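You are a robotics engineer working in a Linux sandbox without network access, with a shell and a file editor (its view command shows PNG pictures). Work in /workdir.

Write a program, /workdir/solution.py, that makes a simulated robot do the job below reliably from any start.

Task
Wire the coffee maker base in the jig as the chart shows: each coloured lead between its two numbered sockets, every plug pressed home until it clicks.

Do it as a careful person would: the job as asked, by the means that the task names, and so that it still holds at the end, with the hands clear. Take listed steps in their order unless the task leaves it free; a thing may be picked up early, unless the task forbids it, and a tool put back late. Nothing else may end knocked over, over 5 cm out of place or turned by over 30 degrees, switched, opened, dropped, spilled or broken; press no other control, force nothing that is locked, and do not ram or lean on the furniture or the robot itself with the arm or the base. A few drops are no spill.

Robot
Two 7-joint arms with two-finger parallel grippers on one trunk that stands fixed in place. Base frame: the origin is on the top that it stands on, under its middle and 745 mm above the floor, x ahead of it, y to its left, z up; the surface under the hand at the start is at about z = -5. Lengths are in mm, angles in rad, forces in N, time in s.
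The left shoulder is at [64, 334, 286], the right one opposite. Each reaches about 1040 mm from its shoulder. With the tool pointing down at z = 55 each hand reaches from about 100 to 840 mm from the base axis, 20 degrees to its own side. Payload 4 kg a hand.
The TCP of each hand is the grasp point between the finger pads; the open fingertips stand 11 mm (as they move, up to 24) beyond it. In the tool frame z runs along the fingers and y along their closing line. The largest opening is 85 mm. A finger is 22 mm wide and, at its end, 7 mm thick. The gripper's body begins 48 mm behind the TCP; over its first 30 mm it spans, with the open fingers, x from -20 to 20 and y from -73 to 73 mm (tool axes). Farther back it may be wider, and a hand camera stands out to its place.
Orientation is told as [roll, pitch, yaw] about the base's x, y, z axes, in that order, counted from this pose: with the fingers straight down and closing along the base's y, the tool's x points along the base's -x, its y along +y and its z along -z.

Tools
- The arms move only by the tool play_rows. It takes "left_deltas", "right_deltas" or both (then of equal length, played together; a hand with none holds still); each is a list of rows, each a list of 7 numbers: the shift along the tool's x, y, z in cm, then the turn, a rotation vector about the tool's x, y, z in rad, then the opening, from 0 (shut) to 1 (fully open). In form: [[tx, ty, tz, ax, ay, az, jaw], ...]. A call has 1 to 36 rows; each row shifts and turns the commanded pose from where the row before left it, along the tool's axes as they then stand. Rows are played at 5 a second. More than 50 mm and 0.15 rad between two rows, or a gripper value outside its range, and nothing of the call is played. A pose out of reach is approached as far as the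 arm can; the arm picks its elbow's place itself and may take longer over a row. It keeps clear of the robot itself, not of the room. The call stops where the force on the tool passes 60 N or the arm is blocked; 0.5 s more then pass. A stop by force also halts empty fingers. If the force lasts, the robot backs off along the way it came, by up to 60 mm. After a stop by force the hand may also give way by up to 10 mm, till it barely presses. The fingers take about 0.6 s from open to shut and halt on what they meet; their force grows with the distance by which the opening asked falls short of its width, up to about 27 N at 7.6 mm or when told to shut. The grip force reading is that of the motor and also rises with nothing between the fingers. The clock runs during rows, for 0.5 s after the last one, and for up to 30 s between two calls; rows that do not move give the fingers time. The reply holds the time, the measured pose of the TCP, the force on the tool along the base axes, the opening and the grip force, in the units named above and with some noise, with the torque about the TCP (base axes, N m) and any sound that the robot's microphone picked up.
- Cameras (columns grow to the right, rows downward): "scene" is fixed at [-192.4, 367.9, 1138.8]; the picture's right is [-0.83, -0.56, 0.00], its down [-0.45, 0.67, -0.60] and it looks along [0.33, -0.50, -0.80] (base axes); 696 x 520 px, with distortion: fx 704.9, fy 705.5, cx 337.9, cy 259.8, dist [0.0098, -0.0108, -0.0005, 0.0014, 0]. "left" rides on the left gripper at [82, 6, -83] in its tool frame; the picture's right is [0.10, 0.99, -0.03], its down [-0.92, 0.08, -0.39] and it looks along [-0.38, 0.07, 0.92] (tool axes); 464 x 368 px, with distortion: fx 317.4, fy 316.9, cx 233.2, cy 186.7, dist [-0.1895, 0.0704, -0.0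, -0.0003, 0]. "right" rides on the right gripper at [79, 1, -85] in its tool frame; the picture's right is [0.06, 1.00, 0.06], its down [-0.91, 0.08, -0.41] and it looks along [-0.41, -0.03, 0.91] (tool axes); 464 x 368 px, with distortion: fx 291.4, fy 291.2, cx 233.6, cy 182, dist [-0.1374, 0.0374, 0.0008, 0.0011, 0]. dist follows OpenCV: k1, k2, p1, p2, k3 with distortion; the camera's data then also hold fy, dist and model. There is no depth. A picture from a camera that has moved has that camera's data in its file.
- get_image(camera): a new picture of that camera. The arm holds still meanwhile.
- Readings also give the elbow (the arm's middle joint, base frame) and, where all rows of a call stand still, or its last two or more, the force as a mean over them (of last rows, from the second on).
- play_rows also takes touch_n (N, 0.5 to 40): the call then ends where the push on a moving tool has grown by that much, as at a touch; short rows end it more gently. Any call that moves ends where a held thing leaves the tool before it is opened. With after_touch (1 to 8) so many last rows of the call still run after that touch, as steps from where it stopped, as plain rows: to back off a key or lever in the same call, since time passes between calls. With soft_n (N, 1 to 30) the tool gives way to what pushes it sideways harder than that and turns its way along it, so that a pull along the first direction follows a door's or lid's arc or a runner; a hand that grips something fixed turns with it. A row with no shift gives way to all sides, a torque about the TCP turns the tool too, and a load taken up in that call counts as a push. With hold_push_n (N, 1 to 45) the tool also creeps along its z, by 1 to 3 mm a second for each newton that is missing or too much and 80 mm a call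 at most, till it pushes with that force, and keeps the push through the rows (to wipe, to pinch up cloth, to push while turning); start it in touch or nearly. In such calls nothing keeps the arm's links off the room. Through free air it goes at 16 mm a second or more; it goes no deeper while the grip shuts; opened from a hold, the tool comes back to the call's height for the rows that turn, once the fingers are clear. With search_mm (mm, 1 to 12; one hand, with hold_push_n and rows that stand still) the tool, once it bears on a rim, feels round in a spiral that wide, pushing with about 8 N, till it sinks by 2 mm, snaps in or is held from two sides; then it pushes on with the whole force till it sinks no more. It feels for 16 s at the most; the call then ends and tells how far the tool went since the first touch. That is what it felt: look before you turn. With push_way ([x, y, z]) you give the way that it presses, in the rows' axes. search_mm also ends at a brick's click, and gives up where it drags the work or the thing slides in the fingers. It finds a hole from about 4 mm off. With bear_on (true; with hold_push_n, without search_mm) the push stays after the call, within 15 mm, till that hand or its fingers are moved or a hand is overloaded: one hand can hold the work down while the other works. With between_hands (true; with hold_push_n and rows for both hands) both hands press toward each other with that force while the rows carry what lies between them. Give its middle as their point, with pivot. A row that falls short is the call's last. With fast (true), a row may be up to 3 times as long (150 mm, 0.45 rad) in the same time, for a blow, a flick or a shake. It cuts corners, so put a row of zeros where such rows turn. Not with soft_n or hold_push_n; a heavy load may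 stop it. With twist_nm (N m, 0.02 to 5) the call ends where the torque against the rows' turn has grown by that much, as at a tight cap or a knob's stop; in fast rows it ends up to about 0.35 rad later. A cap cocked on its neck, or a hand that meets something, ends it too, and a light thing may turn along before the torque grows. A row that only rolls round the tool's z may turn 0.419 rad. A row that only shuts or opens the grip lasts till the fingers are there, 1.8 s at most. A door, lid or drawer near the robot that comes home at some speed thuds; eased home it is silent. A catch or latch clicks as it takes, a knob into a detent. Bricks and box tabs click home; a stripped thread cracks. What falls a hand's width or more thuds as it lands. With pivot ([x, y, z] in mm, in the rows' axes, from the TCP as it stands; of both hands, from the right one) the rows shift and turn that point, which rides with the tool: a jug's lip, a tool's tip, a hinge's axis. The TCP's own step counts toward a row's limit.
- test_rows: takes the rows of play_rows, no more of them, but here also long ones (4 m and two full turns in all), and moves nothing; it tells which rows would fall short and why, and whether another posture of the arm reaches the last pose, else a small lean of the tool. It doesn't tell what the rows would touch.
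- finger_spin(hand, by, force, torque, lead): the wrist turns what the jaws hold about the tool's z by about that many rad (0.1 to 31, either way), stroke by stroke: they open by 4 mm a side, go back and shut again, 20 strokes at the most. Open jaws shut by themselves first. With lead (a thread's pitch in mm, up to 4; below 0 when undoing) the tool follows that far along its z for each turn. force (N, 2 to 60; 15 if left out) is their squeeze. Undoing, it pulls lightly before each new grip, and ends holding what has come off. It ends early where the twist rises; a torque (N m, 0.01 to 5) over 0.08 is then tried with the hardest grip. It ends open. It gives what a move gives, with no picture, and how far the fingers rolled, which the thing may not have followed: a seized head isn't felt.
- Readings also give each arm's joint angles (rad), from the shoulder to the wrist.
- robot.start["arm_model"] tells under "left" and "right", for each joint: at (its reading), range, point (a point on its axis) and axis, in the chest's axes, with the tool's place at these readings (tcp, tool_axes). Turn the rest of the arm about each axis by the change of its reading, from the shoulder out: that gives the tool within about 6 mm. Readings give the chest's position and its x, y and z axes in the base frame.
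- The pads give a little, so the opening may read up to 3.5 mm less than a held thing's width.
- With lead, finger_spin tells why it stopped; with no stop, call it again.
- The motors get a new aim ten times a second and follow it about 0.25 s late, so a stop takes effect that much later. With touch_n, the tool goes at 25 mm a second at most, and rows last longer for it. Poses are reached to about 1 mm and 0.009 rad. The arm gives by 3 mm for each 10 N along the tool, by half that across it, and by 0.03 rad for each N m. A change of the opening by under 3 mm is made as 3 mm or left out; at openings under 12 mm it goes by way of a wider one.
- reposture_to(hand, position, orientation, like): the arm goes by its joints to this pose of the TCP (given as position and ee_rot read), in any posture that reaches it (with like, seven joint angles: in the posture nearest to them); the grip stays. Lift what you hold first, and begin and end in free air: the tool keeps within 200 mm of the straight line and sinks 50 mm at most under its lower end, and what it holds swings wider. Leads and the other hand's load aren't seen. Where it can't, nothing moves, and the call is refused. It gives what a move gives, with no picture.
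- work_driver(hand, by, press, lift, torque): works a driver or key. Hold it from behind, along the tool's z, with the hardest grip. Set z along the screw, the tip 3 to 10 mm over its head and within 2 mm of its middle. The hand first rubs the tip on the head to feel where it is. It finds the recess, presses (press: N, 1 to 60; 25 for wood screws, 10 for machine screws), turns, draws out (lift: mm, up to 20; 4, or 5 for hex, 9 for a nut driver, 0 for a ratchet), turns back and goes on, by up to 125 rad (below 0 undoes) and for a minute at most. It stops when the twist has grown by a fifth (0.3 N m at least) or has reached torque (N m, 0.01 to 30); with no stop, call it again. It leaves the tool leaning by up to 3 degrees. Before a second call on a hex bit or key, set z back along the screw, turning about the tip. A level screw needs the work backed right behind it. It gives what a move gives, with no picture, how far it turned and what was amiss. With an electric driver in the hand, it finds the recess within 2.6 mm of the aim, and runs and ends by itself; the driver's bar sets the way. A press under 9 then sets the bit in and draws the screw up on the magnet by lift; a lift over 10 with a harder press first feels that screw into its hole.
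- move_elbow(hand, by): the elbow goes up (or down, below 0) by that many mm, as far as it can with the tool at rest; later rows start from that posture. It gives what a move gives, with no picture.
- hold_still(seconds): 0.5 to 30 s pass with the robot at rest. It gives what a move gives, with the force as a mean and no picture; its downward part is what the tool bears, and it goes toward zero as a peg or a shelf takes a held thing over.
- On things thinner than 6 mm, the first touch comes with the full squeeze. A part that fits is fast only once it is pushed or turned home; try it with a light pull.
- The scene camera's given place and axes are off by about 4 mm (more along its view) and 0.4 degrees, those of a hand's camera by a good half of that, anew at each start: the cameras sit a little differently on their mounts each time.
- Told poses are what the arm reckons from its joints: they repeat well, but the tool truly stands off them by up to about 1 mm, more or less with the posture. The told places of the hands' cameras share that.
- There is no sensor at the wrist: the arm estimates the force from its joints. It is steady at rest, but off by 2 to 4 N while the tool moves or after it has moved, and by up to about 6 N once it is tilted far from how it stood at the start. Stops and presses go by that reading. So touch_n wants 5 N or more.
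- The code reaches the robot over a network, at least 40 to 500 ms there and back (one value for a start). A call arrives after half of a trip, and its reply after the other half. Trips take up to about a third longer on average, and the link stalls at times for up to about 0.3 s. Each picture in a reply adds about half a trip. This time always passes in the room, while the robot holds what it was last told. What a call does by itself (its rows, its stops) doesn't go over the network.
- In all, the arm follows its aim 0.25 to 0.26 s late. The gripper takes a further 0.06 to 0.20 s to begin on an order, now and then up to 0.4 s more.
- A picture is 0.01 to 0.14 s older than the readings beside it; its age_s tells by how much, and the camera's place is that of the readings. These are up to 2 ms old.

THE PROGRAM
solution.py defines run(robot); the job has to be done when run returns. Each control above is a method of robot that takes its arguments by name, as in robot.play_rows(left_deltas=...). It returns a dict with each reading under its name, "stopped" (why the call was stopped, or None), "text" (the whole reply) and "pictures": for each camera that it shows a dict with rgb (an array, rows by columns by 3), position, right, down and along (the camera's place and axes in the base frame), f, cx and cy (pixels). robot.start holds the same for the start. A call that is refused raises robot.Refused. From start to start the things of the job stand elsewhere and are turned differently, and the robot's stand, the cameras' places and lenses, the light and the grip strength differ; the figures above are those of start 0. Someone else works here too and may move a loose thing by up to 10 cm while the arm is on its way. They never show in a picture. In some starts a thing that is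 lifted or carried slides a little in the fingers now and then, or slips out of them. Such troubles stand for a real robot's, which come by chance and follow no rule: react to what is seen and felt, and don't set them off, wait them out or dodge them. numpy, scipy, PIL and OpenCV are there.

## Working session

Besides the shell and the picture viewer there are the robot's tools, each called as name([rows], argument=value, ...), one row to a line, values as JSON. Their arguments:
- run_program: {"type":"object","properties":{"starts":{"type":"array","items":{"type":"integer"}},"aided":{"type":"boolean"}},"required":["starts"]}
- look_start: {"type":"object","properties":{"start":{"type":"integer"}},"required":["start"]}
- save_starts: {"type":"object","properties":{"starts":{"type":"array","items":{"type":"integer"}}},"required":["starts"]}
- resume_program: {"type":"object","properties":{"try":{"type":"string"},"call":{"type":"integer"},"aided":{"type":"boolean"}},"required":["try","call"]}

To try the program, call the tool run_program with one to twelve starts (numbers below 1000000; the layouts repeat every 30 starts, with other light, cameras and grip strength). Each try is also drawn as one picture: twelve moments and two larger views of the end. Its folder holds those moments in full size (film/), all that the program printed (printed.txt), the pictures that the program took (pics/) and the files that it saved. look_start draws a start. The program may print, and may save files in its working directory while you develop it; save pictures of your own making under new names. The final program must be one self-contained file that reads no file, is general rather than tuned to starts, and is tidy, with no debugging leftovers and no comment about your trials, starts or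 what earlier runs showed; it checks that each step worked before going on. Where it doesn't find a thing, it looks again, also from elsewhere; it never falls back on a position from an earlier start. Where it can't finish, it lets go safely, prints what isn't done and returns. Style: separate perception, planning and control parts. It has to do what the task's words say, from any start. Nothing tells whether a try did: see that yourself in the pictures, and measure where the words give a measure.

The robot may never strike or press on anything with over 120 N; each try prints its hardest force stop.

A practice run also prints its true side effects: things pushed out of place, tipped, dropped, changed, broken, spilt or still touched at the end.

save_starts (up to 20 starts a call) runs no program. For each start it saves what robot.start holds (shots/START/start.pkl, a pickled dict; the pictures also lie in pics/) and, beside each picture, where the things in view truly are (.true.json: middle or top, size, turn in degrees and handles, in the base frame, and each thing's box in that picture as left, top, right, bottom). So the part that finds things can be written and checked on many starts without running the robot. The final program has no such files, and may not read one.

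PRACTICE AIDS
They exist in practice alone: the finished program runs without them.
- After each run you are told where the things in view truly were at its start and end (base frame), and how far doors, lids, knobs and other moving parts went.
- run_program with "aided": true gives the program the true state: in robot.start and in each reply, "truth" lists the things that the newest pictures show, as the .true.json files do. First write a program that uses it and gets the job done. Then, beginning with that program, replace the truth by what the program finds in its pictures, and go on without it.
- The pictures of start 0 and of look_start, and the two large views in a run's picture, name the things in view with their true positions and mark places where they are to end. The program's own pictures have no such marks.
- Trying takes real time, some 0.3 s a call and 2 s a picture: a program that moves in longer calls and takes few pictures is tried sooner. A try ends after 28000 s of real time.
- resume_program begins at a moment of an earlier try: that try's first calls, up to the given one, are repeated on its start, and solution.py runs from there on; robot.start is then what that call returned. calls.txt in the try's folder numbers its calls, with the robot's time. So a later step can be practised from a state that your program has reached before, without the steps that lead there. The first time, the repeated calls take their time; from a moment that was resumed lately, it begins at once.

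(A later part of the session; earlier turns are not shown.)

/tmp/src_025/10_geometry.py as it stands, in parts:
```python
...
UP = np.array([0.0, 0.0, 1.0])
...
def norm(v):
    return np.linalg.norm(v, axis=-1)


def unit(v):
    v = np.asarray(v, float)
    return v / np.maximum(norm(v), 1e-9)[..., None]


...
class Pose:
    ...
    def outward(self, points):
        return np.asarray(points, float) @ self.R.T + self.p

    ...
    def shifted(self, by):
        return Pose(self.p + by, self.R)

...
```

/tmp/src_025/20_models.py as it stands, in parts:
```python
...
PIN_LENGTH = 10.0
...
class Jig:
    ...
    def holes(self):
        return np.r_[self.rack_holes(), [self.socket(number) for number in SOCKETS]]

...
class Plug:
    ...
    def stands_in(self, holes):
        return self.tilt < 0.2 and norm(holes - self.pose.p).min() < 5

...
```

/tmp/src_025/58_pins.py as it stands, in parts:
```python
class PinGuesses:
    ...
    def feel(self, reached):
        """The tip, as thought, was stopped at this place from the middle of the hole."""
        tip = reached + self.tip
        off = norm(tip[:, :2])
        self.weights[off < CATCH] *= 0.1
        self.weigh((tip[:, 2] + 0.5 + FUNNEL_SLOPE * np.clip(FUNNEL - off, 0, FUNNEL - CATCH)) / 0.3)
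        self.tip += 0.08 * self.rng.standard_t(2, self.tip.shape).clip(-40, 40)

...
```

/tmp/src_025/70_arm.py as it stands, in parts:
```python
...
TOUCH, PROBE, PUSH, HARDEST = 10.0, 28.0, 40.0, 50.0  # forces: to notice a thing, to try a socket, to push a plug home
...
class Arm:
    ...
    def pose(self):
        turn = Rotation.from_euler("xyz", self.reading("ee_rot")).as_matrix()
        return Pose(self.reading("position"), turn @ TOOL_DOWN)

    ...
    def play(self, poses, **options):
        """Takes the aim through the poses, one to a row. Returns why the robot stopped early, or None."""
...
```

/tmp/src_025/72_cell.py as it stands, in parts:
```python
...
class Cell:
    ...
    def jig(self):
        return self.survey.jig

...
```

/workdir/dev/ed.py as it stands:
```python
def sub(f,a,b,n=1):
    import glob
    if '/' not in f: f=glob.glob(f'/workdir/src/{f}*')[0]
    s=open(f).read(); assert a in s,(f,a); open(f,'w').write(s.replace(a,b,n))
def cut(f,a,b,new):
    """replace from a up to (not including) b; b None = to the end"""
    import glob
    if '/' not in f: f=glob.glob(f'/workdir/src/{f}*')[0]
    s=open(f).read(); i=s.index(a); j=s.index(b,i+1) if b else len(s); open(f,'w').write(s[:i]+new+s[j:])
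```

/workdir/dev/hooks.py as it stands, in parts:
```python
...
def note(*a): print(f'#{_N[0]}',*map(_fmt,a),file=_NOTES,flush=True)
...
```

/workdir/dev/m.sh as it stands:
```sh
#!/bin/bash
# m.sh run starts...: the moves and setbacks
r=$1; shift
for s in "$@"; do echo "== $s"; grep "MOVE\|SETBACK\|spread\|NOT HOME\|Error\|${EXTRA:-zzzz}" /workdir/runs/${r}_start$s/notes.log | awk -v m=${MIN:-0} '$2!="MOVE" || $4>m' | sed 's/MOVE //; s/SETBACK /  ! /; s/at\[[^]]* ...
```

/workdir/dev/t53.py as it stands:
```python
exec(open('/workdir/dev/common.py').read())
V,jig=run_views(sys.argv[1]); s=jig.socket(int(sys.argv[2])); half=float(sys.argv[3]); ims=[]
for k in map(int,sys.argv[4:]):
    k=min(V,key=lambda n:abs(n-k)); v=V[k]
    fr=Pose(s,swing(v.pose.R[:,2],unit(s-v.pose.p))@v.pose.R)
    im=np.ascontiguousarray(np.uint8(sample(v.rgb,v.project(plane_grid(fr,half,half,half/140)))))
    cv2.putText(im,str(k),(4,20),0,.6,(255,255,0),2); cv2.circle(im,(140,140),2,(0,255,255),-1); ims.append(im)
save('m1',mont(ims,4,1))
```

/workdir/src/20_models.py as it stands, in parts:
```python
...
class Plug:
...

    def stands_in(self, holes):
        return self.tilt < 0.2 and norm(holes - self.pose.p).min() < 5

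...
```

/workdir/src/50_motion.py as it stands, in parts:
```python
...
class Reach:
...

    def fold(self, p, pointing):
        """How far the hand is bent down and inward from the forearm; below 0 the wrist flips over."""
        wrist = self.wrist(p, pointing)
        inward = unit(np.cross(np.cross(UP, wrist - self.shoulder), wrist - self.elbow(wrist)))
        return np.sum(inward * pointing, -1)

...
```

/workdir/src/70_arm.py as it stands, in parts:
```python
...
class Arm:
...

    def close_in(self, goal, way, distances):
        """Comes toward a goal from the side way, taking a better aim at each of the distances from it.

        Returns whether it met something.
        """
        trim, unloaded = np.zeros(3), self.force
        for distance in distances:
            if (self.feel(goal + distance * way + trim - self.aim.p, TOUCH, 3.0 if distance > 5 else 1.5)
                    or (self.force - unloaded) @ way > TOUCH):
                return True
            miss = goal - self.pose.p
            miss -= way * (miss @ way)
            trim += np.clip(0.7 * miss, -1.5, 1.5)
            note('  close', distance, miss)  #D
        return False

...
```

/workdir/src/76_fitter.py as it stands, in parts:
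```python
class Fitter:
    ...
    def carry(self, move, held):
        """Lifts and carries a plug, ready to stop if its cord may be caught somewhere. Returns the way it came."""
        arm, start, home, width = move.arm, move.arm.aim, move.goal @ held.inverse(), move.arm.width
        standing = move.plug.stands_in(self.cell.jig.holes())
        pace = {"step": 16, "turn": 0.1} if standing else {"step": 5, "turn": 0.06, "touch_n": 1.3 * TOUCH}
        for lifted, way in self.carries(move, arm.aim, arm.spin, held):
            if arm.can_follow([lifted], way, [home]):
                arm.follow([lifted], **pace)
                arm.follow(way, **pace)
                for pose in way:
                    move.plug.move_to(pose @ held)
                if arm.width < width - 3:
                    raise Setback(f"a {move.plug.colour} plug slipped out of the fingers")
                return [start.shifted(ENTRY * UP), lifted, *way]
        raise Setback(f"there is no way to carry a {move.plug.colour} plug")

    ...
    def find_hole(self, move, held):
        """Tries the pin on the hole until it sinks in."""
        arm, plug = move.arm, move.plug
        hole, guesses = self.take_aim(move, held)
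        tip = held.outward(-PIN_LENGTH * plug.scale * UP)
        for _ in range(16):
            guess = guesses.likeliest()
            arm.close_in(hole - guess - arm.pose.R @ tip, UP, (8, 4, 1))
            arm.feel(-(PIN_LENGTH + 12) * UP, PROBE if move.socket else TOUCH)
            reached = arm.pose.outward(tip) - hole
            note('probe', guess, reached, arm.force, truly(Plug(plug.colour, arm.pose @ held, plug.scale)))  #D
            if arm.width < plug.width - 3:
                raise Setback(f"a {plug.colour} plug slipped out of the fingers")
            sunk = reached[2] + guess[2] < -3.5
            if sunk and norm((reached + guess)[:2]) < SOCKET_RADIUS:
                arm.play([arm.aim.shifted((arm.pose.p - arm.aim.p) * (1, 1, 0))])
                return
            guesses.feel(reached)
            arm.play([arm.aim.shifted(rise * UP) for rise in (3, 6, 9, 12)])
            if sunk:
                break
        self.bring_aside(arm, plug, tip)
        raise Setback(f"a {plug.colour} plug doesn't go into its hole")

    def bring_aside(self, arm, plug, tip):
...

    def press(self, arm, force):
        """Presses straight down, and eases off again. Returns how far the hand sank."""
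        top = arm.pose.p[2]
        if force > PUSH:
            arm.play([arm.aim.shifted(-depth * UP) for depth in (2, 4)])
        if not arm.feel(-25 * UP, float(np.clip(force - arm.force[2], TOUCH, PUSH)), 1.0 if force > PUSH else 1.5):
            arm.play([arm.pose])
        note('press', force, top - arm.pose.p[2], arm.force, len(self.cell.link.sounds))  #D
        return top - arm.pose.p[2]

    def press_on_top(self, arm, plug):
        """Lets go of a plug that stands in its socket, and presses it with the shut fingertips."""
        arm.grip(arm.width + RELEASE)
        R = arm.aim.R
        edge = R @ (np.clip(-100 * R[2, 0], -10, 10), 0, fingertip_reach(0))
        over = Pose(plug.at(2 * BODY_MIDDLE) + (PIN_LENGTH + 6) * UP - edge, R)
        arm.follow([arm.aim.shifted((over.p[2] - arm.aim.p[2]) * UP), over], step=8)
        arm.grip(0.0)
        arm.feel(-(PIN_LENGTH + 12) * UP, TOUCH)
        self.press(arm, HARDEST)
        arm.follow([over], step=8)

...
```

```bash
cd /workdir && python3 - <<'E'
exec(open('dev/ed.py').read())
sub('70','''    def close_in(self, goal, way, distances):''','''    def press(self, force):
        """Presses straight down with a force, and eases off again. Returns how far the hand sank."""
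        top, per_newton, felt = self.pose.p[2], -self.reach.give(self.pose.p), min(force, PUSH)
        if force > felt:
            self.play([self.aim.shifted(part * (force - felt) * per_newton) for part in (0.5, 1.0)])
        if not self.feel(1.2 * felt * per_newton - (PIN_LENGTH + 2) * UP, felt, 2.8 * norm(per_newton)):
            self.play([self.pose])
        note('press', force, top - self.pose.p[2], self.force, len(self.link.sounds))  #D
        return top - self.pose.p[2]

    def close_in(self, goal, way, distances):''')
sub('50','''    def fold(self, p, pointing):''','''    def give(self, p):
        """How far the hand yields for each newton that pushes it up: the arm bends upward and a little outward."""
        out = (p - self.shoulder) * (1, 1, 0)
        return (0.28 + (norm(out) / 880) ** 2) * (UP + 0.2 * unit(out))

    def fold(self, p, pointing):''')
cut('76','    def press(self, arm, force):','    def press_on_top','')
sub('76','self.press(arm, ','arm.press(',9)
sub('76','''        for _ in range(16):
            guess''','''        force = PROBE if move.socket else TOUCH
        for attempt in range(16):
            guess''')
sub('76','arm.feel(-(PIN_LENGTH + 12) * UP, PROBE if move.socket else TOUCH)','arm.press(force)')
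sub('76','''            guesses.feel(reached)
            arm.play([arm.aim.shifted(rise * UP) for rise in (3, 6, 9, 12)])
            if sunk:
                break
''','''            guesses.feel(reached)
            arm.play([arm.aim.shifted(rise * UP) for rise in (3, 6, 9, 12)])
            if sunk:
                break
            if move.socket:
                force = PUSH if attempt and reached[2] < -2 else PROBE
''')
sub('20','''    def stands_in(self, holes):
        return self.tilt < 0.2 and norm(holes - self.pose.p).min() < 5''','''    def stands_in(self, holes, leeway=1.0):
        return self.tilt < 0.2 * leeway and norm(holes - self.pose.p).min() < 5 * leeway''')
sub('76','standing = move.plug.stands_in(self.cell.jig.holes())','standing = move.plug.stands_in(self.cell.jig.holes(), 2.0)')
E
dev/build.sh dev/hooks.py; sed -n '/def find_hole/,/def lower/p' src/76_fitter.py; grep -v "no way\|close\|cal \|search" runs/028_start264/notes.log | awk '{n=substr($1,2)+0; if(n>=240&&n<=280)print}' | cut -c1-135
```

```text
    def find_hole(self, move, held):
        """Tries the pin on the hole until it sinks in."""
        arm, plug = move.arm, move.plug
        hole, guesses = self.take_aim(move, held)
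        tip = held.outward(-PIN_LENGTH * plug.scale * UP)
        force = PROBE if move.socket else TOUCH
        for attempt in range(16):
            guess = guesses.likeliest()
            arm.close_in(hole - guess - arm.pose.R @ tip, UP, (8, 4, 1))
            arm.press(force)
            reached = arm.pose.outward(tip) - hole
            note('probe', guess, reached, arm.force, truly(Plug(plug.colour, arm.pose @ held, plug.scale)))  #D
            if arm.width < plug.width - 3:
                raise Setback(f"a {plug.colour} plug slipped out of the fingers")
            sunk = reached[2] + guess[2] < -3.5
            if sunk and norm((reached + guess)[:2]) < SOCKET_RADIUS:
                arm.play([arm.aim.shifted((arm.pose.p - arm.aim.p) * (1, 1, 0))])
                return
            guesses.feel(reached)
            arm.play([arm.aim.shifted(rise * UP) for rise in (3, 6, 9, 12)])
            if sunk:
                break
            if move.socket:
                force = PUSH if attempt and reached[2] < -2 else PROBE
        self.bring_aside(arm, plug, tip)
        raise Setback(f"a {plug.colour} plug doesn't go into its hole")

    def bring_aside(self, arm, plug, tip):
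        """Brings the tip of a held plug's pin to over an open place, where it can be set down and taken up afresh."""
        cell = self.cell
        spots, costs = open_spots(cell, plug)
        costs += (norm(spots - cell.mate(plug).middle) / 170) ** 4 + norm(spots - arm.aim.p) / 100
        cell.lose(plug)
        for spot in spots[np.argsort(costs)[:8]]:
            if cell.travel(arm, cell.space(arm).above(arm.aim.shifted(spot - arm.aim.outward(tip)), plug.width)):
                return

    def press_on_top(self, arm, plug):
        """Lets go of a plug that stands in its socket, and presses it with the shut fingertips."""
        arm.grip(arm.width + RELEASE)
        R = arm.aim.R
        edge = R @ (np.clip(-100 * R[2, 0], -10, 10), 0, fingertip_reach(0))
        over = Pose(plug.at(2 * BODY_MIDDLE) + (PIN_LENGTH + 6) * UP - edge, R)
        arm.follow([arm.aim.shifted((over.p[2] - arm.aim.p[2]) * UP), over], step=8)
        arm.grip(0.0)
        arm.feel(-(PIN_LENGTH + 12) * UP, TOUCH)
        arm.press(HARDEST)
        arm.follow([over], step=8)

    def insert(self, move, held):
        link, arm, plug = self.cell.link, move.arm, move.plug
        clicks = link.clicks
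        self.find_hole(move, held)
        plug.move_to(move.goal)
        if move.socket:
            if arm.press(PUSH) > 0.5 or link.clicks == clicks:
                arm.press(HARDEST if link.clicks == clicks else PUSH)
            if link.clicks == clicks:
                self.press_on_top(arm, plug)
            if link.clicks == clicks:
                arm.release()
                raise Setback(f"a {plug.colour} plug didn't click")
            plug.socket = move.socket
        else:
            plug.racked += 1
        note('in', truly(plug))  #D

    def lower(self, move):
#243 unwound right [-1.2 0.2 -0.1 1.4 0.0 1.5 -0.0]
#244 MOVE blue 9.2 r x116>0 h-164 x t10/57 turn-20 at[89.2 174.1 82.0] then 0.0 l x116>6 h60 x t89/0 turn-136
#247 entry [-0.30 0.67 -0.00] err[-0.14 -0.40 -0.39] yaw-67 tilt89/90
#249 entry [-0.33 0.49 -0.00] err[-0.14 -0.40 -0.39] yaw-67 tilt89/90
#253 grip 0.00 13.22 [-1.0 0.5 3.3] [80.1] err[-1.1 -1.4 -0.4] yaw92 tilt89/90
#255 SETBACK the fingers missed a blue plug
#267 measure right 4 0.17 0.34 4.00 err[-0.14 -0.25 -0.34] yaw-79 tilt89/90
#268 MOVE blue 10.1 r x118>0 h-166 x t1/61 turn-20 at[44.0 174.1 82.0] then 0.0 l x118>6 h60 x t89/0 turn-134
#271 entry [-0.14 0.21 0.00] err[-0.14 -0.25 -0.34] yaw-79 tilt89/90
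#273 entry [-0.05 -0.02 0.00] err[-0.14 -0.25 -0.34] yaw-79 tilt89/90
#277 grip 5.90 13.22 [-0.9 0.2 1.3] [88.9] err[-0.14 -0.25 -0.34] yaw-158 tilt89/90
```

run_program(starts=[248,194,271,272,274,281,285,288,291,296], aided=true)

```text
start 248: the program ran to its end; ended at 702 s after 344 calls; force stops 0; side effects: none; picture: runs/032_start248/film.png
truly, at the start (base frame, mm): brown lead middle [221.0, -4.0, 3.0]; brown plug middle [197.0, -84.0, 15.0], turned 178.0 degrees; brown plug middle [241.0, -85.0, 15.0], turned 178.0 degrees; blue lead middle [316.0, -6.0, 3.0]; blue plug middle [293.0, -87.0, 15.0], turned 178.0 degrees; blue plug middle [336.0, -88.0, 15.0], turned 178.0 degrees; red lead middle [198.0, -475.0, 4.0]; red plug middle [177.0, -405.0, 2.0], turned 147.0 degrees; red plug middle [231.0, -443.0, 15.0], turned -2.0 degrees; green lead middle [303.0, -526.0, 3.0]; green plug middle [283.0, -444.0, 15.0], turned -2.0 degrees; green plug middle [326.0, -446.0, 15.0], turned -2.0 degrees; wiring chart middle [620.0, -237.0, 137.0], turned -98.0 degrees; crate middle [647.0, 216.0, 53.0], turned -100.0 degrees
truly, at the end (base frame, mm): brown lead middle [156.0, -169.0, 20.0]; brown plug middle [208.0, -247.0, 44.0], turned -121.0 degrees; brown plug middle [218.0, -183.0, 44.0], turned -150.0 degrees; blue lead middle [325.0, -215.0, 36.0]; blue plug middle [265.0, -184.0, 44.0], turned 165.0 degrees; blue plug middle [294.0, -341.0, 44.0], turned 165.0 degrees; red lead middle [255.0, -362.0, 47.0]; red plug middle [233.0, -346.0, 44.0], turned 45.0 degrees; red plug middle [214.0, -289.0, 44.0], turned 60.0 degrees; green lead middle [313.0, -302.0, 41.0]; green plug middle [273.0, -273.0, 44.0], turned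 30.0 degrees; green plug middle [310.0, -191.0, 44.0], turned 45.0 degrees; crate middle [278.0, -762.0, 30.0], turned -4.0 degrees
All leads are wired.

start 194: the program ran to its end; ended at 553 s after 292 calls; force stops 0; side effects: none; picture: runs/032_start194/film.png
truly, at the start (base frame, mm): brown lead middle [250.0, 29.0, 1.0]; brown plug middle [224.0, -50.0, 12.0], turned 176.0 degrees; brown plug middle [266.0, -53.0, 12.0], turned 176.0 degrees; blue lead middle [342.0, 23.0, 1.0]; blue plug middle [316.0, -56.0, 12.0], turned 176.0 degrees; blue plug middle [358.0, -59.0, 12.0], turned 176.0 degrees; red lead middle [218.0, -489.0, 1.0]; red plug middle [202.0, -407.0, 12.0], turned -4.0 degrees; red plug middle [244.0, -410.0, 12.0], turned -4.0 degrees; green lead middle [310.0, -494.0, 1.0]; green plug middle [294.0, -413.0, 12.0], turned -4.0 degrees; green plug middle [336.0, -415.0, 12.0], turned -4.0 degrees; wiring chart middle [515.0, -219.0, 132.0], turned -99.0 degrees; crate middle [271.0, -764.0, 26.0], turned -29.0 degrees; crate middle [640.0, -755.0, 26.0], turned -92.0 degrees
truly, at the end (base frame, mm): brown lead middle [177.0, -137.0, 16.0]; brown plug middle [229.0, -214.0, 40.0], turned -120.0 degrees; brown plug middle [240.0, -152.0, 40.0], turned -150.0 degrees; blue lead middle [349.0, -187.0, 31.0]; blue plug middle [286.0, -154.0, 40.0], turned 165.0 degrees; blue plug middle [310.0, -308.0, 40.0], turned 150.0 degrees; red lead middle [182.0, -333.0, 19.0]; red plug middle [226.0, -255.0, 40.0], turned -60.0 degrees; red plug middle [246.0, -311.0, 40.0], turned -15.0 degrees; green lead middle [332.0, -273.0, 37.0]; green plug middle [291.0, -242.0, 41.0], turned 30.0 degrees; green plug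 middle [330.0, -164.0, 40.0], turned 45.0 degrees; crate middle [425.0, 323.0, 26.0], turned -3.0 degrees; crate middle [271.0, -764.0, 26.0], turned -29.0 degrees
All leads are wired.

start 271: the program ran to its end; ended at 504 s after 278 calls; force stops 0; side effects: none; picture: runs/032_start271/film.png
truly, at the start (base frame, mm): brown lead middle [260.0, 72.0, 9.0]; brown plug middle [234.0, -9.0, 21.0], turned 178.0 degrees; brown plug middle [280.0, -10.0, 21.0], turned 178.0 degrees; blue lead middle [360.0, 68.0, 9.0]; blue plug middle [334.0, -12.0, 21.0], turned 178.0 degrees; blue plug middle [380.0, -14.0, 21.0], turned 178.0 degrees; red lead middle [239.0, -448.0, 9.0]; red plug middle [220.0, -366.0, 21.0], turned -2.0 degrees; red plug middle [266.0, -368.0, 21.0], turned -2.0 degrees; green lead middle [340.0, -452.0, 9.0]; green plug middle [320.0, -370.0, 21.0], turned -2.0 degrees; green plug middle [366.0, -372.0, 21.0], turned -2.0 degrees; crate middle [350.0, -694.0, 36.0], turned -21.0 degrees; wiring chart middle [588.0, -263.0, 130.0], turned -80.0 degrees
truly, at the end (base frame, mm): brown lead middle [193.0, -92.0, 26.0]; brown plug middle [244.0, -171.0, 52.0], turned -120.0 degrees; brown plug middle [255.0, -104.0, 52.0], turned -150.0 degrees; blue lead middle [371.0, -146.0, 46.0]; blue plug middle [304.0, -105.0, 52.0], turned 165.0 degrees; blue plug middle [334.0, -271.0, 52.0], turned 150.0 degrees; red lead middle [193.0, -292.0, 32.0]; red plug middle [243.0, -216.0, 52.0], turned -60.0 degrees; red plug middle [264.0, -276.0, 52.0], turned -30.0 degrees; green lead middle [349.0, -225.0, 49.0]; green plug middle [311.0, -200.0, 52.0], turned 15.0 degrees; green plug middle [352.0, -113.0, 52.0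], turned 60.0 degrees; crate middle [414.0, 358.0, 36.0], turned 6.0 degrees; crate middle [350.0, -694.0, 36.0], turned -21.0 degrees; crate middle [709.0, 284.0, 62.0], turned -91.0 degrees
All leads are wired.

start 272: the program ran to its end; ended at 557 s after 284 calls; force stops 0; side effects: none; picture: runs/032_start272/film.png
truly, at the start (base frame, mm): brown lead middle [248.0, 61.0, 6.0]; brown plug middle [231.0, -22.0, 18.0], turned -176.0 degrees; brown plug middle [278.0, -19.0, 18.0], turned -176.0 degrees; blue lead middle [350.0, 68.0, 6.0]; blue plug middle [334.0, -14.0, 18.0], turned -176.0 degrees; blue plug middle [380.0, -11.0, 18.0], turned -176.0 degrees; red lead middle [323.0, -417.0, 8.0]; red plug middle [258.0, -379.0, 18.0], turned 4.0 degrees; red plug middle [308.0, -340.0, 9.0], turned 101.0 degrees; green lead middle [391.0, -451.0, 6.0]; green plug middle [361.0, -372.0, 18.0], turned 4.0 degrees; green plug middle [407.0, -368.0, 18.0], turned 4.0 degrees; crate middle [470.0, -734.0, 31.0], turned 20.0 degrees; wiring chart middle [587.0, -100.0, 125.0], turned -96.0 degrees; crate middle [739.0, -588.0, 31.0], turned -83.0 degrees
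truly, at the end (base frame, mm): brown lead middle [197.0, -112.0, 24.0]; brown plug middle [261.0, -182.0, 50.0], turned -120.0 degrees; brown plug middle [263.0, -113.0, 50.0], turned -134.0 degrees; blue lead middle [384.0, -143.0, 44.0]; blue plug middle [314.0, -108.0, 50.0], turned 166.0 degrees; blue plug middle [363.0, -273.0, 50.0], turned 165.0 degrees; red lead middle [240.0, -312.0, 29.0]; red plug middle [265.0, -229.0, 50.0], turned -30.0 degrees; red plug middle [296.0, -287.0, 50.0], turned 16.0 degrees; green lead middle [372.0, -228.0, 47.0]; green plug middle [332.0, -203.0, 50.0], turned 30.0 degrees; green plug middle [363.0, -112.0, 50.0], turned 45.0 degrees; crate middle [324.0, 369.0, 31.0], turned 10.0 degrees; crate middle [649.0, 334.0, 60.0], turned -88.0 degrees; crate middle [470.0, -734.0, 31.0], turned 20.0 degrees
All leads are wired.

start 274: the program ran to its end; ended at 1123 s after 548 calls; force stops 0; side effects: none; picture: runs/032_start274/film.png
truly, at the start (base frame, mm): brown lead middle [273.0, 55.0, 5.0]; brown plug middle [257.0, -28.0, 18.0], turned -175.0 degrees; brown plug middle [304.0, -24.0, 18.0], turned -175.0 degrees; blue lead middle [375.0, 64.0, 5.0]; blue plug middle [359.0, -19.0, 18.0], turned -175.0 degrees; blue plug middle [406.0, -15.0, 18.0], turned -175.0 degrees; red lead middle [318.0, -464.0, 5.0]; red plug middle [288.0, -385.0, 18.0], turned 5.0 degrees; red plug middle [334.0, -381.0, 18.0], turned 5.0 degrees; green lead middle [420.0, -455.0, 5.0]; green plug middle [390.0, -376.0, 18.0], turned 5.0 degrees; green plug middle [436.0, -372.0, 18.0], turned 5.0 degrees; wiring chart middle [612.0, -109.0, 127.0], turned -99.0 degrees; crate middle [448.0, -740.0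, 28.0], turned 6.0 degrees; crate middle [755.0, -589.0, 28.0], turned -83.0 degrees
truly, at the end (base frame, mm): brown lead middle [223.0, -120.0, 24.0]; brown plug middle [288.0, -187.0, 49.0], turned -120.0 degrees; brown plug middle [290.0, -119.0, 49.0], turned -135.0 degrees; blue lead middle [388.0, -187.0, 43.0]; blue plug middle [391.0, -278.0, 49.0], turned 165.0 degrees; blue plug middle [341.0, -114.0, 51.0], turned 162.0 degrees; red lead middle [281.0, -332.0, 32.0]; red plug middle [293.0, -234.0, 49.0], turned -30.0 degrees; red plug middle [324.0, -291.0, 49.0], turned 15.0 degrees; green lead middle [399.0, -232.0, 46.0]; green plug middle [360.0, -208.0, 49.0], turned 30.0 degrees; green plug middle [389.0, -116.0, 49.0], turned 45.0 degrees; crate middle [407.0, 341.0, 28.0], turned 12.0 degrees; crate middle [694.0, 321.0, 53.0], turned -84.0 degrees; crate middle [448.0, -740.0, 28.0], turned 6.0 degrees
All leads are wired.

start 281: the program ran to its end; ended at 602 s after 326 calls; force stops 0; side effects: none; picture: runs/032_start281/film.png
truly, at the start (base frame, mm): brown lead middle [228.0, 88.0, 7.0]; brown plug middle [210.0, 5.0, 19.0], turned -176.0 degrees; brown plug middle [257.0, 8.0, 19.0], turned -176.0 degrees; blue lead middle [295.0, 35.0, 10.0]; blue plug middle [315.0, -24.0, 11.0], turned -30.0 degrees; blue plug middle [361.0, 15.0, 19.0], turned -176.0 degrees; red lead middle [262.0, -432.0, 7.0]; red plug middle [234.0, -352.0, 19.0], turned 4.0 degrees; red plug middle [281.0, -349.0, 19.0], turned 4.0 degrees; green lead middle [370.0, -408.0, 6.0]; green plug middle [333.0, -325.0, 19.0], turned 51.0 degrees; green plug middle [384.0, -342.0, 19.0], turned 4.0 degrees; crate middle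 [384.0, -667.0, 32.0], turned 15.0 degrees; wiring chart middle [628.0, -158.0, 138.0], turned -93.0 degrees; crate middle [689.0, -601.0, 32.0], turned -85.0 degrees
truly, at the end (base frame, mm): brown lead middle [175.0, -83.0, 25.0]; brown plug middle [238.0, -154.0, 51.0], turned -120.0 degrees; brown plug middle [242.0, -85.0, 51.0], turned -135.0 degrees; blue lead middle [362.0, -116.0, 44.0]; blue plug middle [293.0, -81.0, 51.0], turned 165.0 degrees; blue plug middle [340.0, -248.0, 51.0], turned 165.0 degrees; red lead middle [191.0, -274.0, 30.0]; red plug middle [241.0, -200.0, 51.0], turned -59.0 degrees; red plug middle [269.0, -259.0, 51.0], turned -44.0 degrees; green lead middle [359.0, -197.0, 53.0]; green plug middle [310.0, -177.0, 51.0], turned 30.0 degrees; green plug middle [342.0, -85.0, 51.0], turned 45.0 degrees; crate middle [652.0, 334.0, 93.0], turned -87.0 degrees; crate middle [359.0, 344.0, 32.0], turned 13.0 degrees; crate middle [384.0, -667.0, 32.0], turned 15.0 degrees
All leads are wired.

start 285: the program ran to its end; ended at 500 s after 273 calls; force stops 0; side effects: none; picture: runs/032_start285/film.png
truly, at the start (base frame, mm): brown lead middle [190.0, 119.0, 2.0]; brown plug middle [168.0, 38.0, 14.0], turned -180.0 degrees; brown plug middle [214.0, 38.0, 14.0], turned -180.0 degrees; blue lead middle [291.0, 120.0, 2.0]; blue plug middle [269.0, 39.0, 14.0], turned -180.0 degrees; blue plug middle [315.0, 39.0, 14.0], turned -180.0 degrees; red lead middle [194.0, -401.0, 2.0]; red plug middle [170.0, -320.0, 14.0], turned 0.0 degrees; red plug middle [216.0, -320.0, 14.0], turned 1.0 degrees; green lead middle [295.0, -400.0, 2.0]; green plug middle [272.0, -319.0, 14.0], turned 0.0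 degrees; green plug middle [317.0, -319.0, 14.0], turned 1.0 degrees; wiring chart middle [512.0, -27.0, 116.0], turned -89.0 degrees; crate middle [313.0, -655.0, 25.0], turned 53.0 degrees; crate middle [631.0, -642.0, 25.0], turned -91.0 degrees
truly, at the end (base frame, mm): brown lead middle [149.0, -32.0, 28.0]; brown plug middle [187.0, -123.0, 45.0], turned -135.0 degrees; brown plug middle [197.0, -55.0, 45.0], turned 165.0 degrees; blue lead middle [309.0, -93.0, 40.0]; blue plug middle [243.0, -55.0, 46.0], turned 165.0 degrees; blue plug middle [280.0, -220.0, 45.0], turned 165.0 degrees; red lead middle [170.0, -267.0, 28.0]; red plug middle [188.0, -170.0, 45.0], turned -30.0 degrees; red plug middle [214.0, -228.0, 45.0], turned 15.0 degrees; green lead middle [293.0, -176.0, 43.0]; green plug middle [255.0, -149.0, 45.0], turned 30.0 degrees; green plug middle [291.0, -61.0, 46.0], turned 45.0 degrees; crate middle [313.0, -655.0, 25.0], turned 53.0 degrees; crate middle [615.0, 369.0, 55.0], turned -89.0 degrees; crate middle [323.0, 424.0, 25.0], turned -9.0 degrees
All leads are wired.

start 288: the program ran to its end; ended at 588 s after 324 calls; force stops 0; side effects: none; picture: runs/032_start288/film.png
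truly, at the start (base frame, mm): brown lead middle [225.0, -22.0, 3.0]; brown plug middle [197.0, -101.0, 16.0], turned 177.0 degrees; brown plug middle [244.0, -104.0, 16.0], turned 177.0 degrees; blue lead middle [347.0, -45.0, 3.0]; blue plug middle [300.0, -107.0, 16.0], turned 177.0 degrees; blue plug middle [345.0, -130.0, 16.0], turned 132.0 degrees; red lead middle [195.0, -542.0, 3.0]; red plug middle [176.0, -459.0, 16.0], turned -3.0 degrees; red plug middle [223.0, -462.0, 16.0], turned -3.0 degrees; green lead middle [299.0, -548.0, 3.0]; green plug middle [280.0, -465.0, 16.0], turned -3.0 degrees; green plug middle [327.0, -468.0, 16.0], turned -3.0 degrees; wiring chart middle [554.0, -262.0, 136.0], turned -81.0 degrees; crate middle [664.0, 224.0, 52.0], turned -95.0 degrees; crate middle [601.0, -794.0, 31.0], turned -81.0 degrees; crate middle [320.0, -792.0, 31.0], turned 6.0 degrees
truly, at the end (base frame, mm): brown lead middle [154.0, -185.0, 21.0]; brown plug middle [205.0, -264.0, 48.0], turned -120.0 degrees; brown plug middle [217.0, -194.0, 47.0], turned -150.0 degrees; blue lead middle [330.0, -240.0, 42.0]; blue plug middle [269.0, -197.0, 48.0], turned 150.0 degrees; blue plug middle [295.0, -368.0, 47.0], turned 165.0 degrees; red lead middle [207.0, -415.0, 33.0]; red plug middle [206.0, -312.0, 47.0], turned 0.0 degrees; red plug middle [228.0, -373.0, 48.0], turned 30.0 degrees; green lead middle [308.0, -322.0, 44.0]; green plug middle [274.0, -294.0, 48.0], turned 29.0 degrees; green plug middle [317.0, -206.0, 48.0], turned 45.0 degrees; crate middle [354.0, 266.0, 31.0], turned -12.0 degrees; crate middle [320.0, -792.0, 31.0], turned 6.0 degrees; crate middle [664.0, 224.0, 52.0], turned -95.0 degrees
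All leads are wired.

start 291: the program ran to its end; ended at 455 s after 269 calls; force stops 0; side effects: none; picture: runs/032_start291/film.png
truly, at the start (base frame, mm): brown lead middle [224.0, 112.0, 7.0]; brown plug middle [202.0, 31.0, 19.0], turned -180.0 degrees; brown plug middle [248.0, 31.0, 19.0], turned -180.0 degrees; blue lead middle [324.0, 112.0, 7.0]; blue plug middle [302.0, 31.0, 19.0], turned -180.0 degrees; blue plug middle [347.0, 31.0, 19.0], turned -180.0 degrees; red lead middle [226.0, -408.0, 7.0]; red plug middle [203.0, -327.0, 19.0], turned 0.0 degrees; red plug middle [249.0, -327.0, 19.0], turned 0.0 degrees; green lead middle [326.0, -408.0, 7.0]; green plug middle [303.0, -327.0, 19.0], turned 0.0 degrees; green plug middle [348.0, -327.0, 19.0], turned 0.0 degrees; wiring chart middle [631.0, -94.0, 131.0], turned -99.0 degrees; crate middle [349.0, -655.0, 32.0], turned 10.0 degrees; crate middle [650.0, -624.0, 32.0], turned -79.0 degrees
truly, at the end (base frame, mm): brown lead middle [166.0, -53.0, 24.0]; brown plug middle [219.0, -131.0, 49.0], turned -120.0 degrees; brown plug middle [228.0, -64.0, 49.0], turned -150.0 degrees; blue lead middle [337.0, -95.0, 44.0]; blue plug middle [276.0, -64.0, 49.0], turned 165.0 degrees; blue plug middle [312.0, -226.0, 49.0], turned 165.0 degrees; red lead middle [167.0, -246.0, 28.0]; red plug middle [220.0, -175.0, 49.0], turned -60.0 degrees; red plug middle [242.0, -233.0, 49.0], turned -45.0 degrees; green lead middle [326.0, -184.0, 46.0]; green plug middle [287.0, -156.0, 49.0], turned 29.0 degrees; green plug middle [323.0, -70.0, 50.0], turned 45.0 degrees; crate middle [634.0, 368.0, 93.0], turned -94.0 degrees; crate middle [349.0, -655.0, 32.0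], turned 10.0 degrees
All leads are wired.

start 296: the program ran to its end; ended at 493 s after 275 calls; force stops 0; side effects: none; picture: runs/032_start296/film.png
truly, at the start (base frame, mm): brown lead middle [267.0, 64.0, 0.0]; brown plug middle [245.0, -16.0, 11.0], turned 179.0 degrees; brown plug middle [287.0, -17.0, 11.0], turned 179.0 degrees; blue lead middle [358.0, 62.0, 0.0]; blue plug middle [336.0, -18.0, 11.0], turned 179.0 degrees; blue plug middle [378.0, -19.0, 11.0], turned 179.0 degrees; red lead middle [257.0, -455.0, 0.0]; red plug middle [238.0, -374.0, 11.0], turned -1.0 degrees; red plug middle [279.0, -375.0, 11.0], turned -1.0 degrees; green lead middle [348.0, -457.0, 0.0]; green plug middle [329.0, -376.0, 11.0], turned -1.0 degrees; green plug middle [371.0, -377.0, 11.0], turned -1.0 degrees; crate middle [350.0, -695.0, 26.0], turned -19.0 degrees; wiring chart middle [619.0, -120.0, 130.0], turned -106.0 degrees; crate middle [688.0, -674.0, 26.0], turned -89.0 degrees
truly, at the end (base frame, mm): brown lead middle [203.0, -104.0, 16.0]; brown plug middle [257.0, -180.0, 39.0], turned -120.0 degrees; brown plug middle [266.0, -119.0, 39.0], turned -150.0 degrees; blue lead middle [376.0, -149.0, 29.0]; blue plug middle [310.0, -119.0, 39.0], turned 165.0 degrees; blue plug middle [340.0, -270.0, 39.0], turned 150.0 degrees; red lead middle [202.0, -288.0, 17.0]; red plug middle [256.0, -220.0, 39.0], turned -60.0 degrees; red plug middle [276.0, -274.0, 39.0], turned -45.0 degrees; green lead middle [361.0, -235.0, 36.0]; green plug middle [319.0, -204.0, 39.0], turned 30.0 degrees; green plug middle [354.0, -126.0, 39.0], turned 45.0 degrees; crate middle [394.0, 342.0, 26.0], turned 0.0 degrees; crate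 middle [350.0, -695.0, 26.0], turned -19.0 degrees; crate middle [691.0, 296.0, 49.0], turned -97.0 degrees
All leads are wired.
```

```bash
cd /workdir && for d in runs/032*; do echo -n "${d:14} $(grep -c probe $d/notes.log)/$(grep -c 'press 50' $d/notes.log)  "; done; echo; MIN=6.5 dev/m.sh 032 274 281 288; grep "MOVE\|probe\|press [45]\| in \|aim\|grip\|SETBACK" runs/032_start274/notes.log | cut -c1-120 | head -70
```

```text
194 9/2  248 10/0  271 8/0  272 8/0  274 11/4  281 9/0  285 8/0  288 9/0  291 8/0  296 8/0  
== 274
#233   ! a blue plug didn't click
#242   ! a blue plug is no longer where it was
#276 blue 18.6 l x0>2 h75 x t0/0 turn0 spot[125.0 250.0]
#284 spread True [125.0 250.0 7.2]
#288   ! the left hand didn't arrive (stopped in row 6 (left hand): the held thing left the tool; the com
#331 blue 30.9 l x13>0 h-98 x t0/0 turn195 s60 to[-156.2 -23.6]
#373 blue 10.5 l x-156>0 h57 x t11/48 turn160  r x-156>2 h75 x t90/0 turn18
#442 blue 10.0 l x-33>0 h157 x t17/56 turn60  r x-33>6 h75 x t81/0 turn-82
== 281
#175 blue 7.8 r x31>0 h120 y t6/20 turn-120
== 288
#149 red 9.4 l x-75>4 h-90 y t30/30 turn-46
#60 MOVE brown 2.9 l x-75>3 h150 x t0/0 turn55
#67 grip 14.40 14.50 [-1.3 0.6 -0.9] [59.7] err[0.22 0.62 -0.12] yaw0 tilt0/0
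#71 aim None [-0.12 0.35 0.00] err[-0.71 0.21 -0.12] yaw-0 tilt0/0
#75 probe [0.00 0.00 -0.64] [-0.2 -0.4 -10.4] [0.8 -1.6 -0.7] err[-0.06 0.28 -0.15] yaw-0 tilt1/0
#77 press 40.00 2.10 [0.4 -3.9 -1.5] 1
#78 press 40.00 0.30 [0.8 -3.6 -0.3] 1
#78 in err[0.32 0.16 -0.05] yaw0 tilt0/0
#87 MOVE brown 1.7 l x-28>1 h135 x t0/0 turn-26
#94 grip 14.40 14.50 [0.20 -0.30 -0.90] [59.4] err[-0.34 0.18 -0.12] yaw-0 tilt0/0
#98 aim 0.50 [-0.13 0.20 -0.00] err[-0.19 0.35 0.38] yaw0 tilt0/0
#102 probe [0.20 -0.20 -0.35] [-0.2 -0.0 -9.9] [0.0 -1.4 1.0] err[0.13 0.01 0.34] yaw0 tilt1/1
#104 press 40.00 1.50 [-0.2 -2.3 0.8] 2
#105 press 40.00 0.40 [-0.1 -2.3 0.7] 2
#105 in err[0.56 -0.29 -0.05] yaw0 tilt0/0
#116 MOVE red 3.4 r x-28>5 h-75 x t0/0 turn10
#123 grip 14.40 14.49 [0.40 0.60 0.20] [59.7] err[0.14 0.07 -0.27] yaw1 tilt0/0
#127 aim 0.10 [-0.13 0.05 0.00] err[0.20 -0.05 0.13] yaw0 tilt0/0
#131 probe [0.00 0.00 -0.20] [0.2 -0.3 -10.5] [1.2 1.4 2.6] err[0.14 -0.36 -0.26] yaw0 tilt0/0
#133 press 40.00 3.20 [-0.8 1.1 1.7] 3
#134 press 40.00 0.10 [-0.2 0.3 2.2] 3
#134 in err[0.10 -0.12 -0.16] yaw-0 tilt0/0
#145 MOVE red 4.0 l x-75>4 h-120 x t10/10 turn-76
#152 grip 14.40 14.49 [-1.1 0.1 1.7] [59.3] err[-0.01 0.09 -0.15] yaw-0 tilt0/1
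#156 aim None False err[0.16 0.85 0.07] yaw0 tilt0/1
#160 probe [0.00 0.00 -0.64] [0.2 0.1 -10.1] [1.1 -2.4 -0.4] err[0.54 0.47 0.21] yaw0 tilt0/0
#162 press 40.00 0.30 [0.50 -0.70 0.60] 4
#162 in err[0.28 0.22 -0.06] yaw0 tilt0/0
#171 MOVE blue 3.3 l x28>2 h75 x t0/0 turn-20
#178 grip 14.40 14.50 [-0.5 -0.9 -1.2] [59.8] err[0.14 0.34 -0.25] yaw1 tilt0/0
#182 aim 0.20 [-0.09 0.09 0.00] err[0.05 0.27 0.54] yaw0 tilt0/0
#186 probe [0.00 0.00 -0.23] [0.0 -0.2 -10.0] [0.3 -0.4 -1.3] err[-0.21 -0.24 0.13] yaw0 tilt0/0
#188 press 40.00 1.50 [0.30 0.40 -0.80] 5
#189 press 40.00 0.00 [0.70 0.50 -0.80] 5
#189 in err[-0.09 -0.26 -0.16] yaw0 tilt0/0
#200 MOVE blue 2.0 r x75>6 h75 x t0/0 turn-59
#207 grip 14.40 14.50 [-0.7 0.7 1.3] [59.8] err[-0.01 -0.62 -0.21] yaw1 tilt0/1
#211 aim 4.50 [-0.08 -0.04 0.00] err[0.8 1.7 8.5] yaw-0 tilt0/21
#215 probe [-0.2 -0.6 -5.3] [0.7 2.2 2.2] [-0.20 0.60 -0.20] err[0.8 3.7 6.4] yaw0 tilt0/31
#220 probe [-0.2 -0.8 -3.6] [-0.49 0.98 -0.24] [-1.4 -0.4 2.4] err[0.6 4.5 5.0] yaw0 tilt0/37
#222 press 40.00 3.50 [1.3 2.4 3.0] 5
#224 press 50.00 10.80 [-1.0 -0.4 3.8] 5
#230 press 50.00 14.30 [-0.5 0.4 2.8] 5
#233 SETBACK a blue plug didn't click
#242 SETBACK a blue plug is no longer where it was
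#276 MOVE blue 18.6 l x0>2 h75 x t0/0 turn0 spot[125.0 250.0]
#283 grip 14.40 14.50 [0.00 -1.10 0.70] [59.8] err[-0.05 0.14 -0.01] yaw-0 tilt0/0
#288 SETBACK the left hand didn't arrive (stopped in row 6 (left hand): the held thing left the tool; the commanded pose
#331 MOVE blue 30.9 l x13>0 h-98 x t0/0 turn195 s60 to[-156.2 -23.6]
#340 grip 2.10 14.50 [0.5 -0.5 1.6] [59.8] err[0.02 0.28 0.42] yaw3 tilt38/37
#373 MOVE blue 10.5 l x-156>0 h57 x t11/48 turn160 at[-135.8 -82.5 83.5] then 0.0 r x-156>2 h75 x t90/0 turn18
#382 grip 6.30 14.50 [1.9 1.5 0.0] [58.5] err[-0.33 0.44 0.09] yaw-0 tilt90/90
#398 grip 14.70 14.50 [-1.5 -0.7 2.3] [59.8] err[-0.28 0.14 -0.32] yaw1 tilt49/48
#407 aim -1.30 False err[-0.06 -0.14 -0.60] yaw1 tilt0/0
#411 probe [0.20 0.40 0.11] [-0.1 -0.6 -9.2] [0.0 -0.8 2.4] err[-0.31 0.11 -0.62] yaw-0 tilt0/1
#413 press 40.00 3.00 [-2.0 -0.9 2.6] 7
#415 press 50.00 0.00 [-1.5 1.1 5.8] 7
#421 press 50.00 1.10 [0.0 -0.5 4.4] 8
#422 in err[0.8 0.8 -1.9] yaw0 tilt0/2
#442 MOVE blue 10.0 l x-33>0 h157 x t17/56 turn60 at[42.6 -37.8 83.5] then 0.0 r x-33>6 h75 x t81/0 turn-82
#451 grip 6.30 14.50 [1.4 4.3 0.3] [21.7] err[0.3 -0.7 1.4] yaw-2 tilt81/81
#466 grip 14.40 14.50 [-1.2 -1.9 -0.2] [60.1] err[0.86 -0.25 0.24] yaw-2 tilt45/45
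#474 aim -0.15 [-0.02 -0.03 -0.00] err[-0.09 -0.04 0.34] yaw-1 tilt0/1
#478 probe [0.00 0.00 -0.10] [-0.0 -0.4 -10.7] [-1.4 -1.3 0.6] err[0.09 0.22 -0.28] yaw0 tilt0/0
#480 press 40.00 4.70 [-2.9 -0.9 1.3] 9
#481 press 40.00 0.00 [-1.3 -0.1 0.7] 9
#481 in err[0.20 0.60 0.08] yaw0 tilt0/0
#490 MOVE green 3.4 r x28>8 h-60 x t0/0 turn25
#497 grip 14.40 14.49 [0.2 -0.3 2.7] [59.8] err[-0.42 -0.19 -0.00] yaw1 tilt0/0
#501 aim 0.25 [-0.06 0.05 -0.00] err[-0.07 0.24 0.31] yaw-0 tilt0/0
#505 probe [0.00 0.00 -0.25] [-0.1 -0.4 -10.3] [-0.40 -0.60 0.60] err[-0.59 -0.07 0.12] yaw-0 tilt0/0
```

```bash
cd /workdir && grep -B6 -A2 "press 50" runs/032_start194/notes.log | grep -v close | cut -c1-120; grep -h " aim " runs/02[1-9]*/notes.log runs/03*/notes.log | awk '{if ($3!="None" && ($3>1.7||$3<-1.7)) print; else if (match($0,/tilt[0-9]+\/[0-9]+/)) {split(substr($0,RSTART+4),a,"/"); if (a[2]-a[1]>5) print}}' | cut -c1-100; awk '{n=substr($1,2)+0; if(n>=284&&n<=290)print}' runs/032_start274/calls.log | sed 's/ q\[[^]]*\]//' | cut -c1-150; OMP_NUM_THREADS=1 python3 dev/t53.py 032_start274 2 50 407 435 441 489 520 540 543 548
```

```text
#242 press 28.00 5.80 [-0.1 -0.9 1.5] 6
#242 probe [-0.2 0.4 -1.3] [1.2 -1.5 -4.2] [-0.1 -0.9 1.5] err[0.89 0.07 0.97] yaw-0 tilt0/7
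#244 press 40.00 0.00 [0.6 -2.4 0.8] 6
#246 press 50.00 1.50 [2.9 -1.5 1.7] 6
#252 press 50.00 2.20 [-1.6 3.2 4.4] 7
#253 in err[-0.26 0.58 -0.17] yaw0 tilt0/4
#261 measure right 2 0.14 1.00 2.00 err[0.17 -0.49 -0.23] yaw0 tilt0/0
#269 aim -1.30 [-0.02 0.25 0.00] err[0.4 0.4 -1.3] yaw0 tilt0/8
#174 aim 2.00 False err[0.64 -0.89 0.67] yaw-0 tilt0/3
#288 aim -0.60 [0.02 -0.09 -0.00] err[0.1 -0.1 -1.3] yaw0 tilt0/9
#329 aim -0.75 [0.37 -0.12 0.00] err[-0.1 -0.4 -1.3] yaw0 tilt0/6
#95 aim 1.20 [0.13 -0.03 0.00] err[-0.1 0.5 1.8] yaw0 tilt0/7
#132 aim 0.50 [0.14 -0.01 0.00] err[0.36 0.10 0.88] yaw-0 tilt0/6
#355 aim 2.55 [0.31 -0.31 -0.00] err[-0.7 -1.3 2.5] yaw0 tilt0/2
#182 aim 3.40 False err[0.1 -0.5 7.5] yaw-0 tilt0/16
#238 aim 1.40 False err[0.6 -0.2 1.4] yaw-0 tilt0/8
#211 aim 4.50 [-0.08 -0.04 0.00] err[0.8 1.7 8.5] yaw-0 tilt0/21
#284 635s t=563.7 play_rows left 7  p[339.6, -117.4, 115.3] F[1.2, -0.9, -0.4] w14.4 ['heard: pop']
#285 636s t=563.7 test_rows left 22  
#286 641s t=566.7 play_rows left 36 {'touch_n': 13.0} p[340.5, -145.5, 162.3] F[0.9, 0.5, -2.2] w0.0 ['heard: thud', 'stopped in row 6 (left hand): th
#287 642s t=568.1 play_rows left 2  p[340.4, -145.6, 162.4] F[1.0, 0.3, -2.0] w12.9 
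#288 643s t=569.4 play_rows left 3  p[340.4, -145.6, 162.3] F[0.9, 0.7, -2.1] w12.9 
#289 643s t=569.4 test_rows left 3  
#290 644s t=571.4 play_rows left 4  p[355.8, -128.5, 196.1] F[-0.6, 0.2, -1.8] w12.9 
```

View /workdir/dev/m1.png

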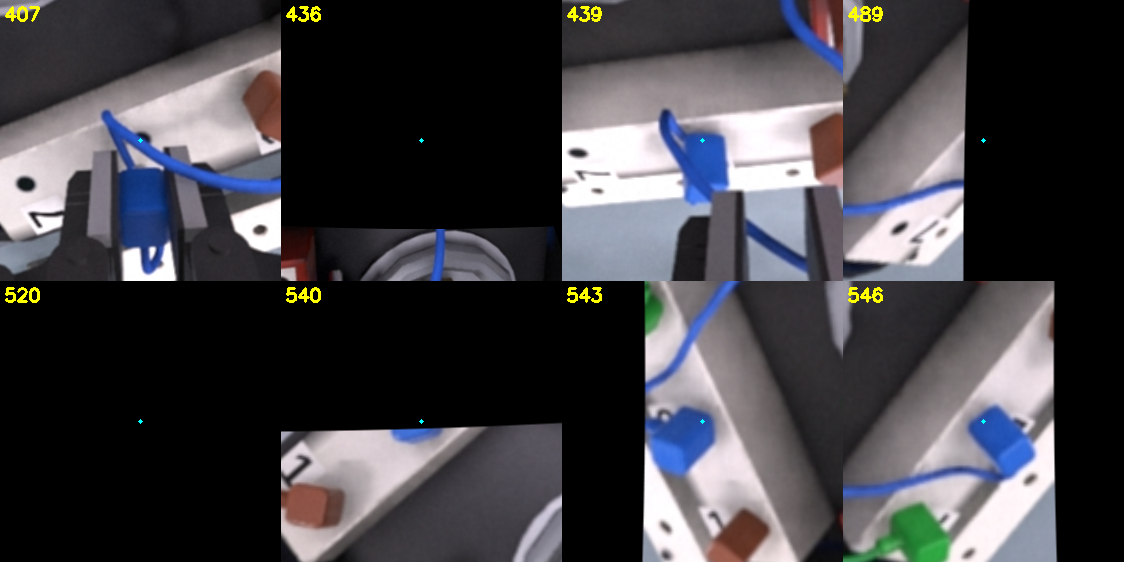

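```bash
cd /workdir && f=$(grep -l "#182 aim 3.40" runs/0[23]*/notes.log); echo $f; grep -A22 "#182 aim 3.40" $f | grep -v close | head -9 | cut -c1-120; grep -n "arm.press(force)\|def give\|leeway" src/*.py; sed -n 1,8p src/76_fitter.py
```

```text
runs/026_start160/notes.log
#182 aim 3.40 False err[0.1 -0.5 7.5] yaw-0 tilt0/16
#186 probe [-0.2 0.4 -4.1] [1.3 -2.3 -8.3] [-2.5 -4.4 23.2] err[0.4 0.5 -1.8] yaw-0 tilt0/21
#188 press 40.00 4.50 [-0.20 -0.10 0.40] 4
#190 press 50.00 -0.50 [-0.1 0.0 2.6] 4
#196 press 50.00 7.40 [0.1 1.0 3.1] 5
#197 in err[1.08 -0.23 0.04] yaw12 tilt0/0
#211 measure right 4 0.12 0.13 4.00 err[0.07 -0.00 0.21] yaw0 tilt20/21
#212 MOVE green 2.2 r x72>7 h-30 x t20/0 turn113
#215 entry [-0.17 -0.20 0.00] err[0.07 -0.00 0.21] yaw0 tilt20/21
src/20_models.py:162:    def stands_in(self, holes, leeway=1.0):
src/20_models.py:163:        return self.tilt < 0.2 * leeway and norm(holes - self.pose.p).min() < 5 * leeway
src/50_motion.py:56:    def give(self, p):
src/76_fitter.py:226:            arm.press(force)
class Fitter:
    """Carries out the moves: takes plugs up, and presses them into their holes or lays them down."""

    def __init__(self, cell):
        self.cell = cell
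        self.doubted = None  # the place of the plug that last seemed to have been moved

    def carries(self, move, grasp, spin, held):
```

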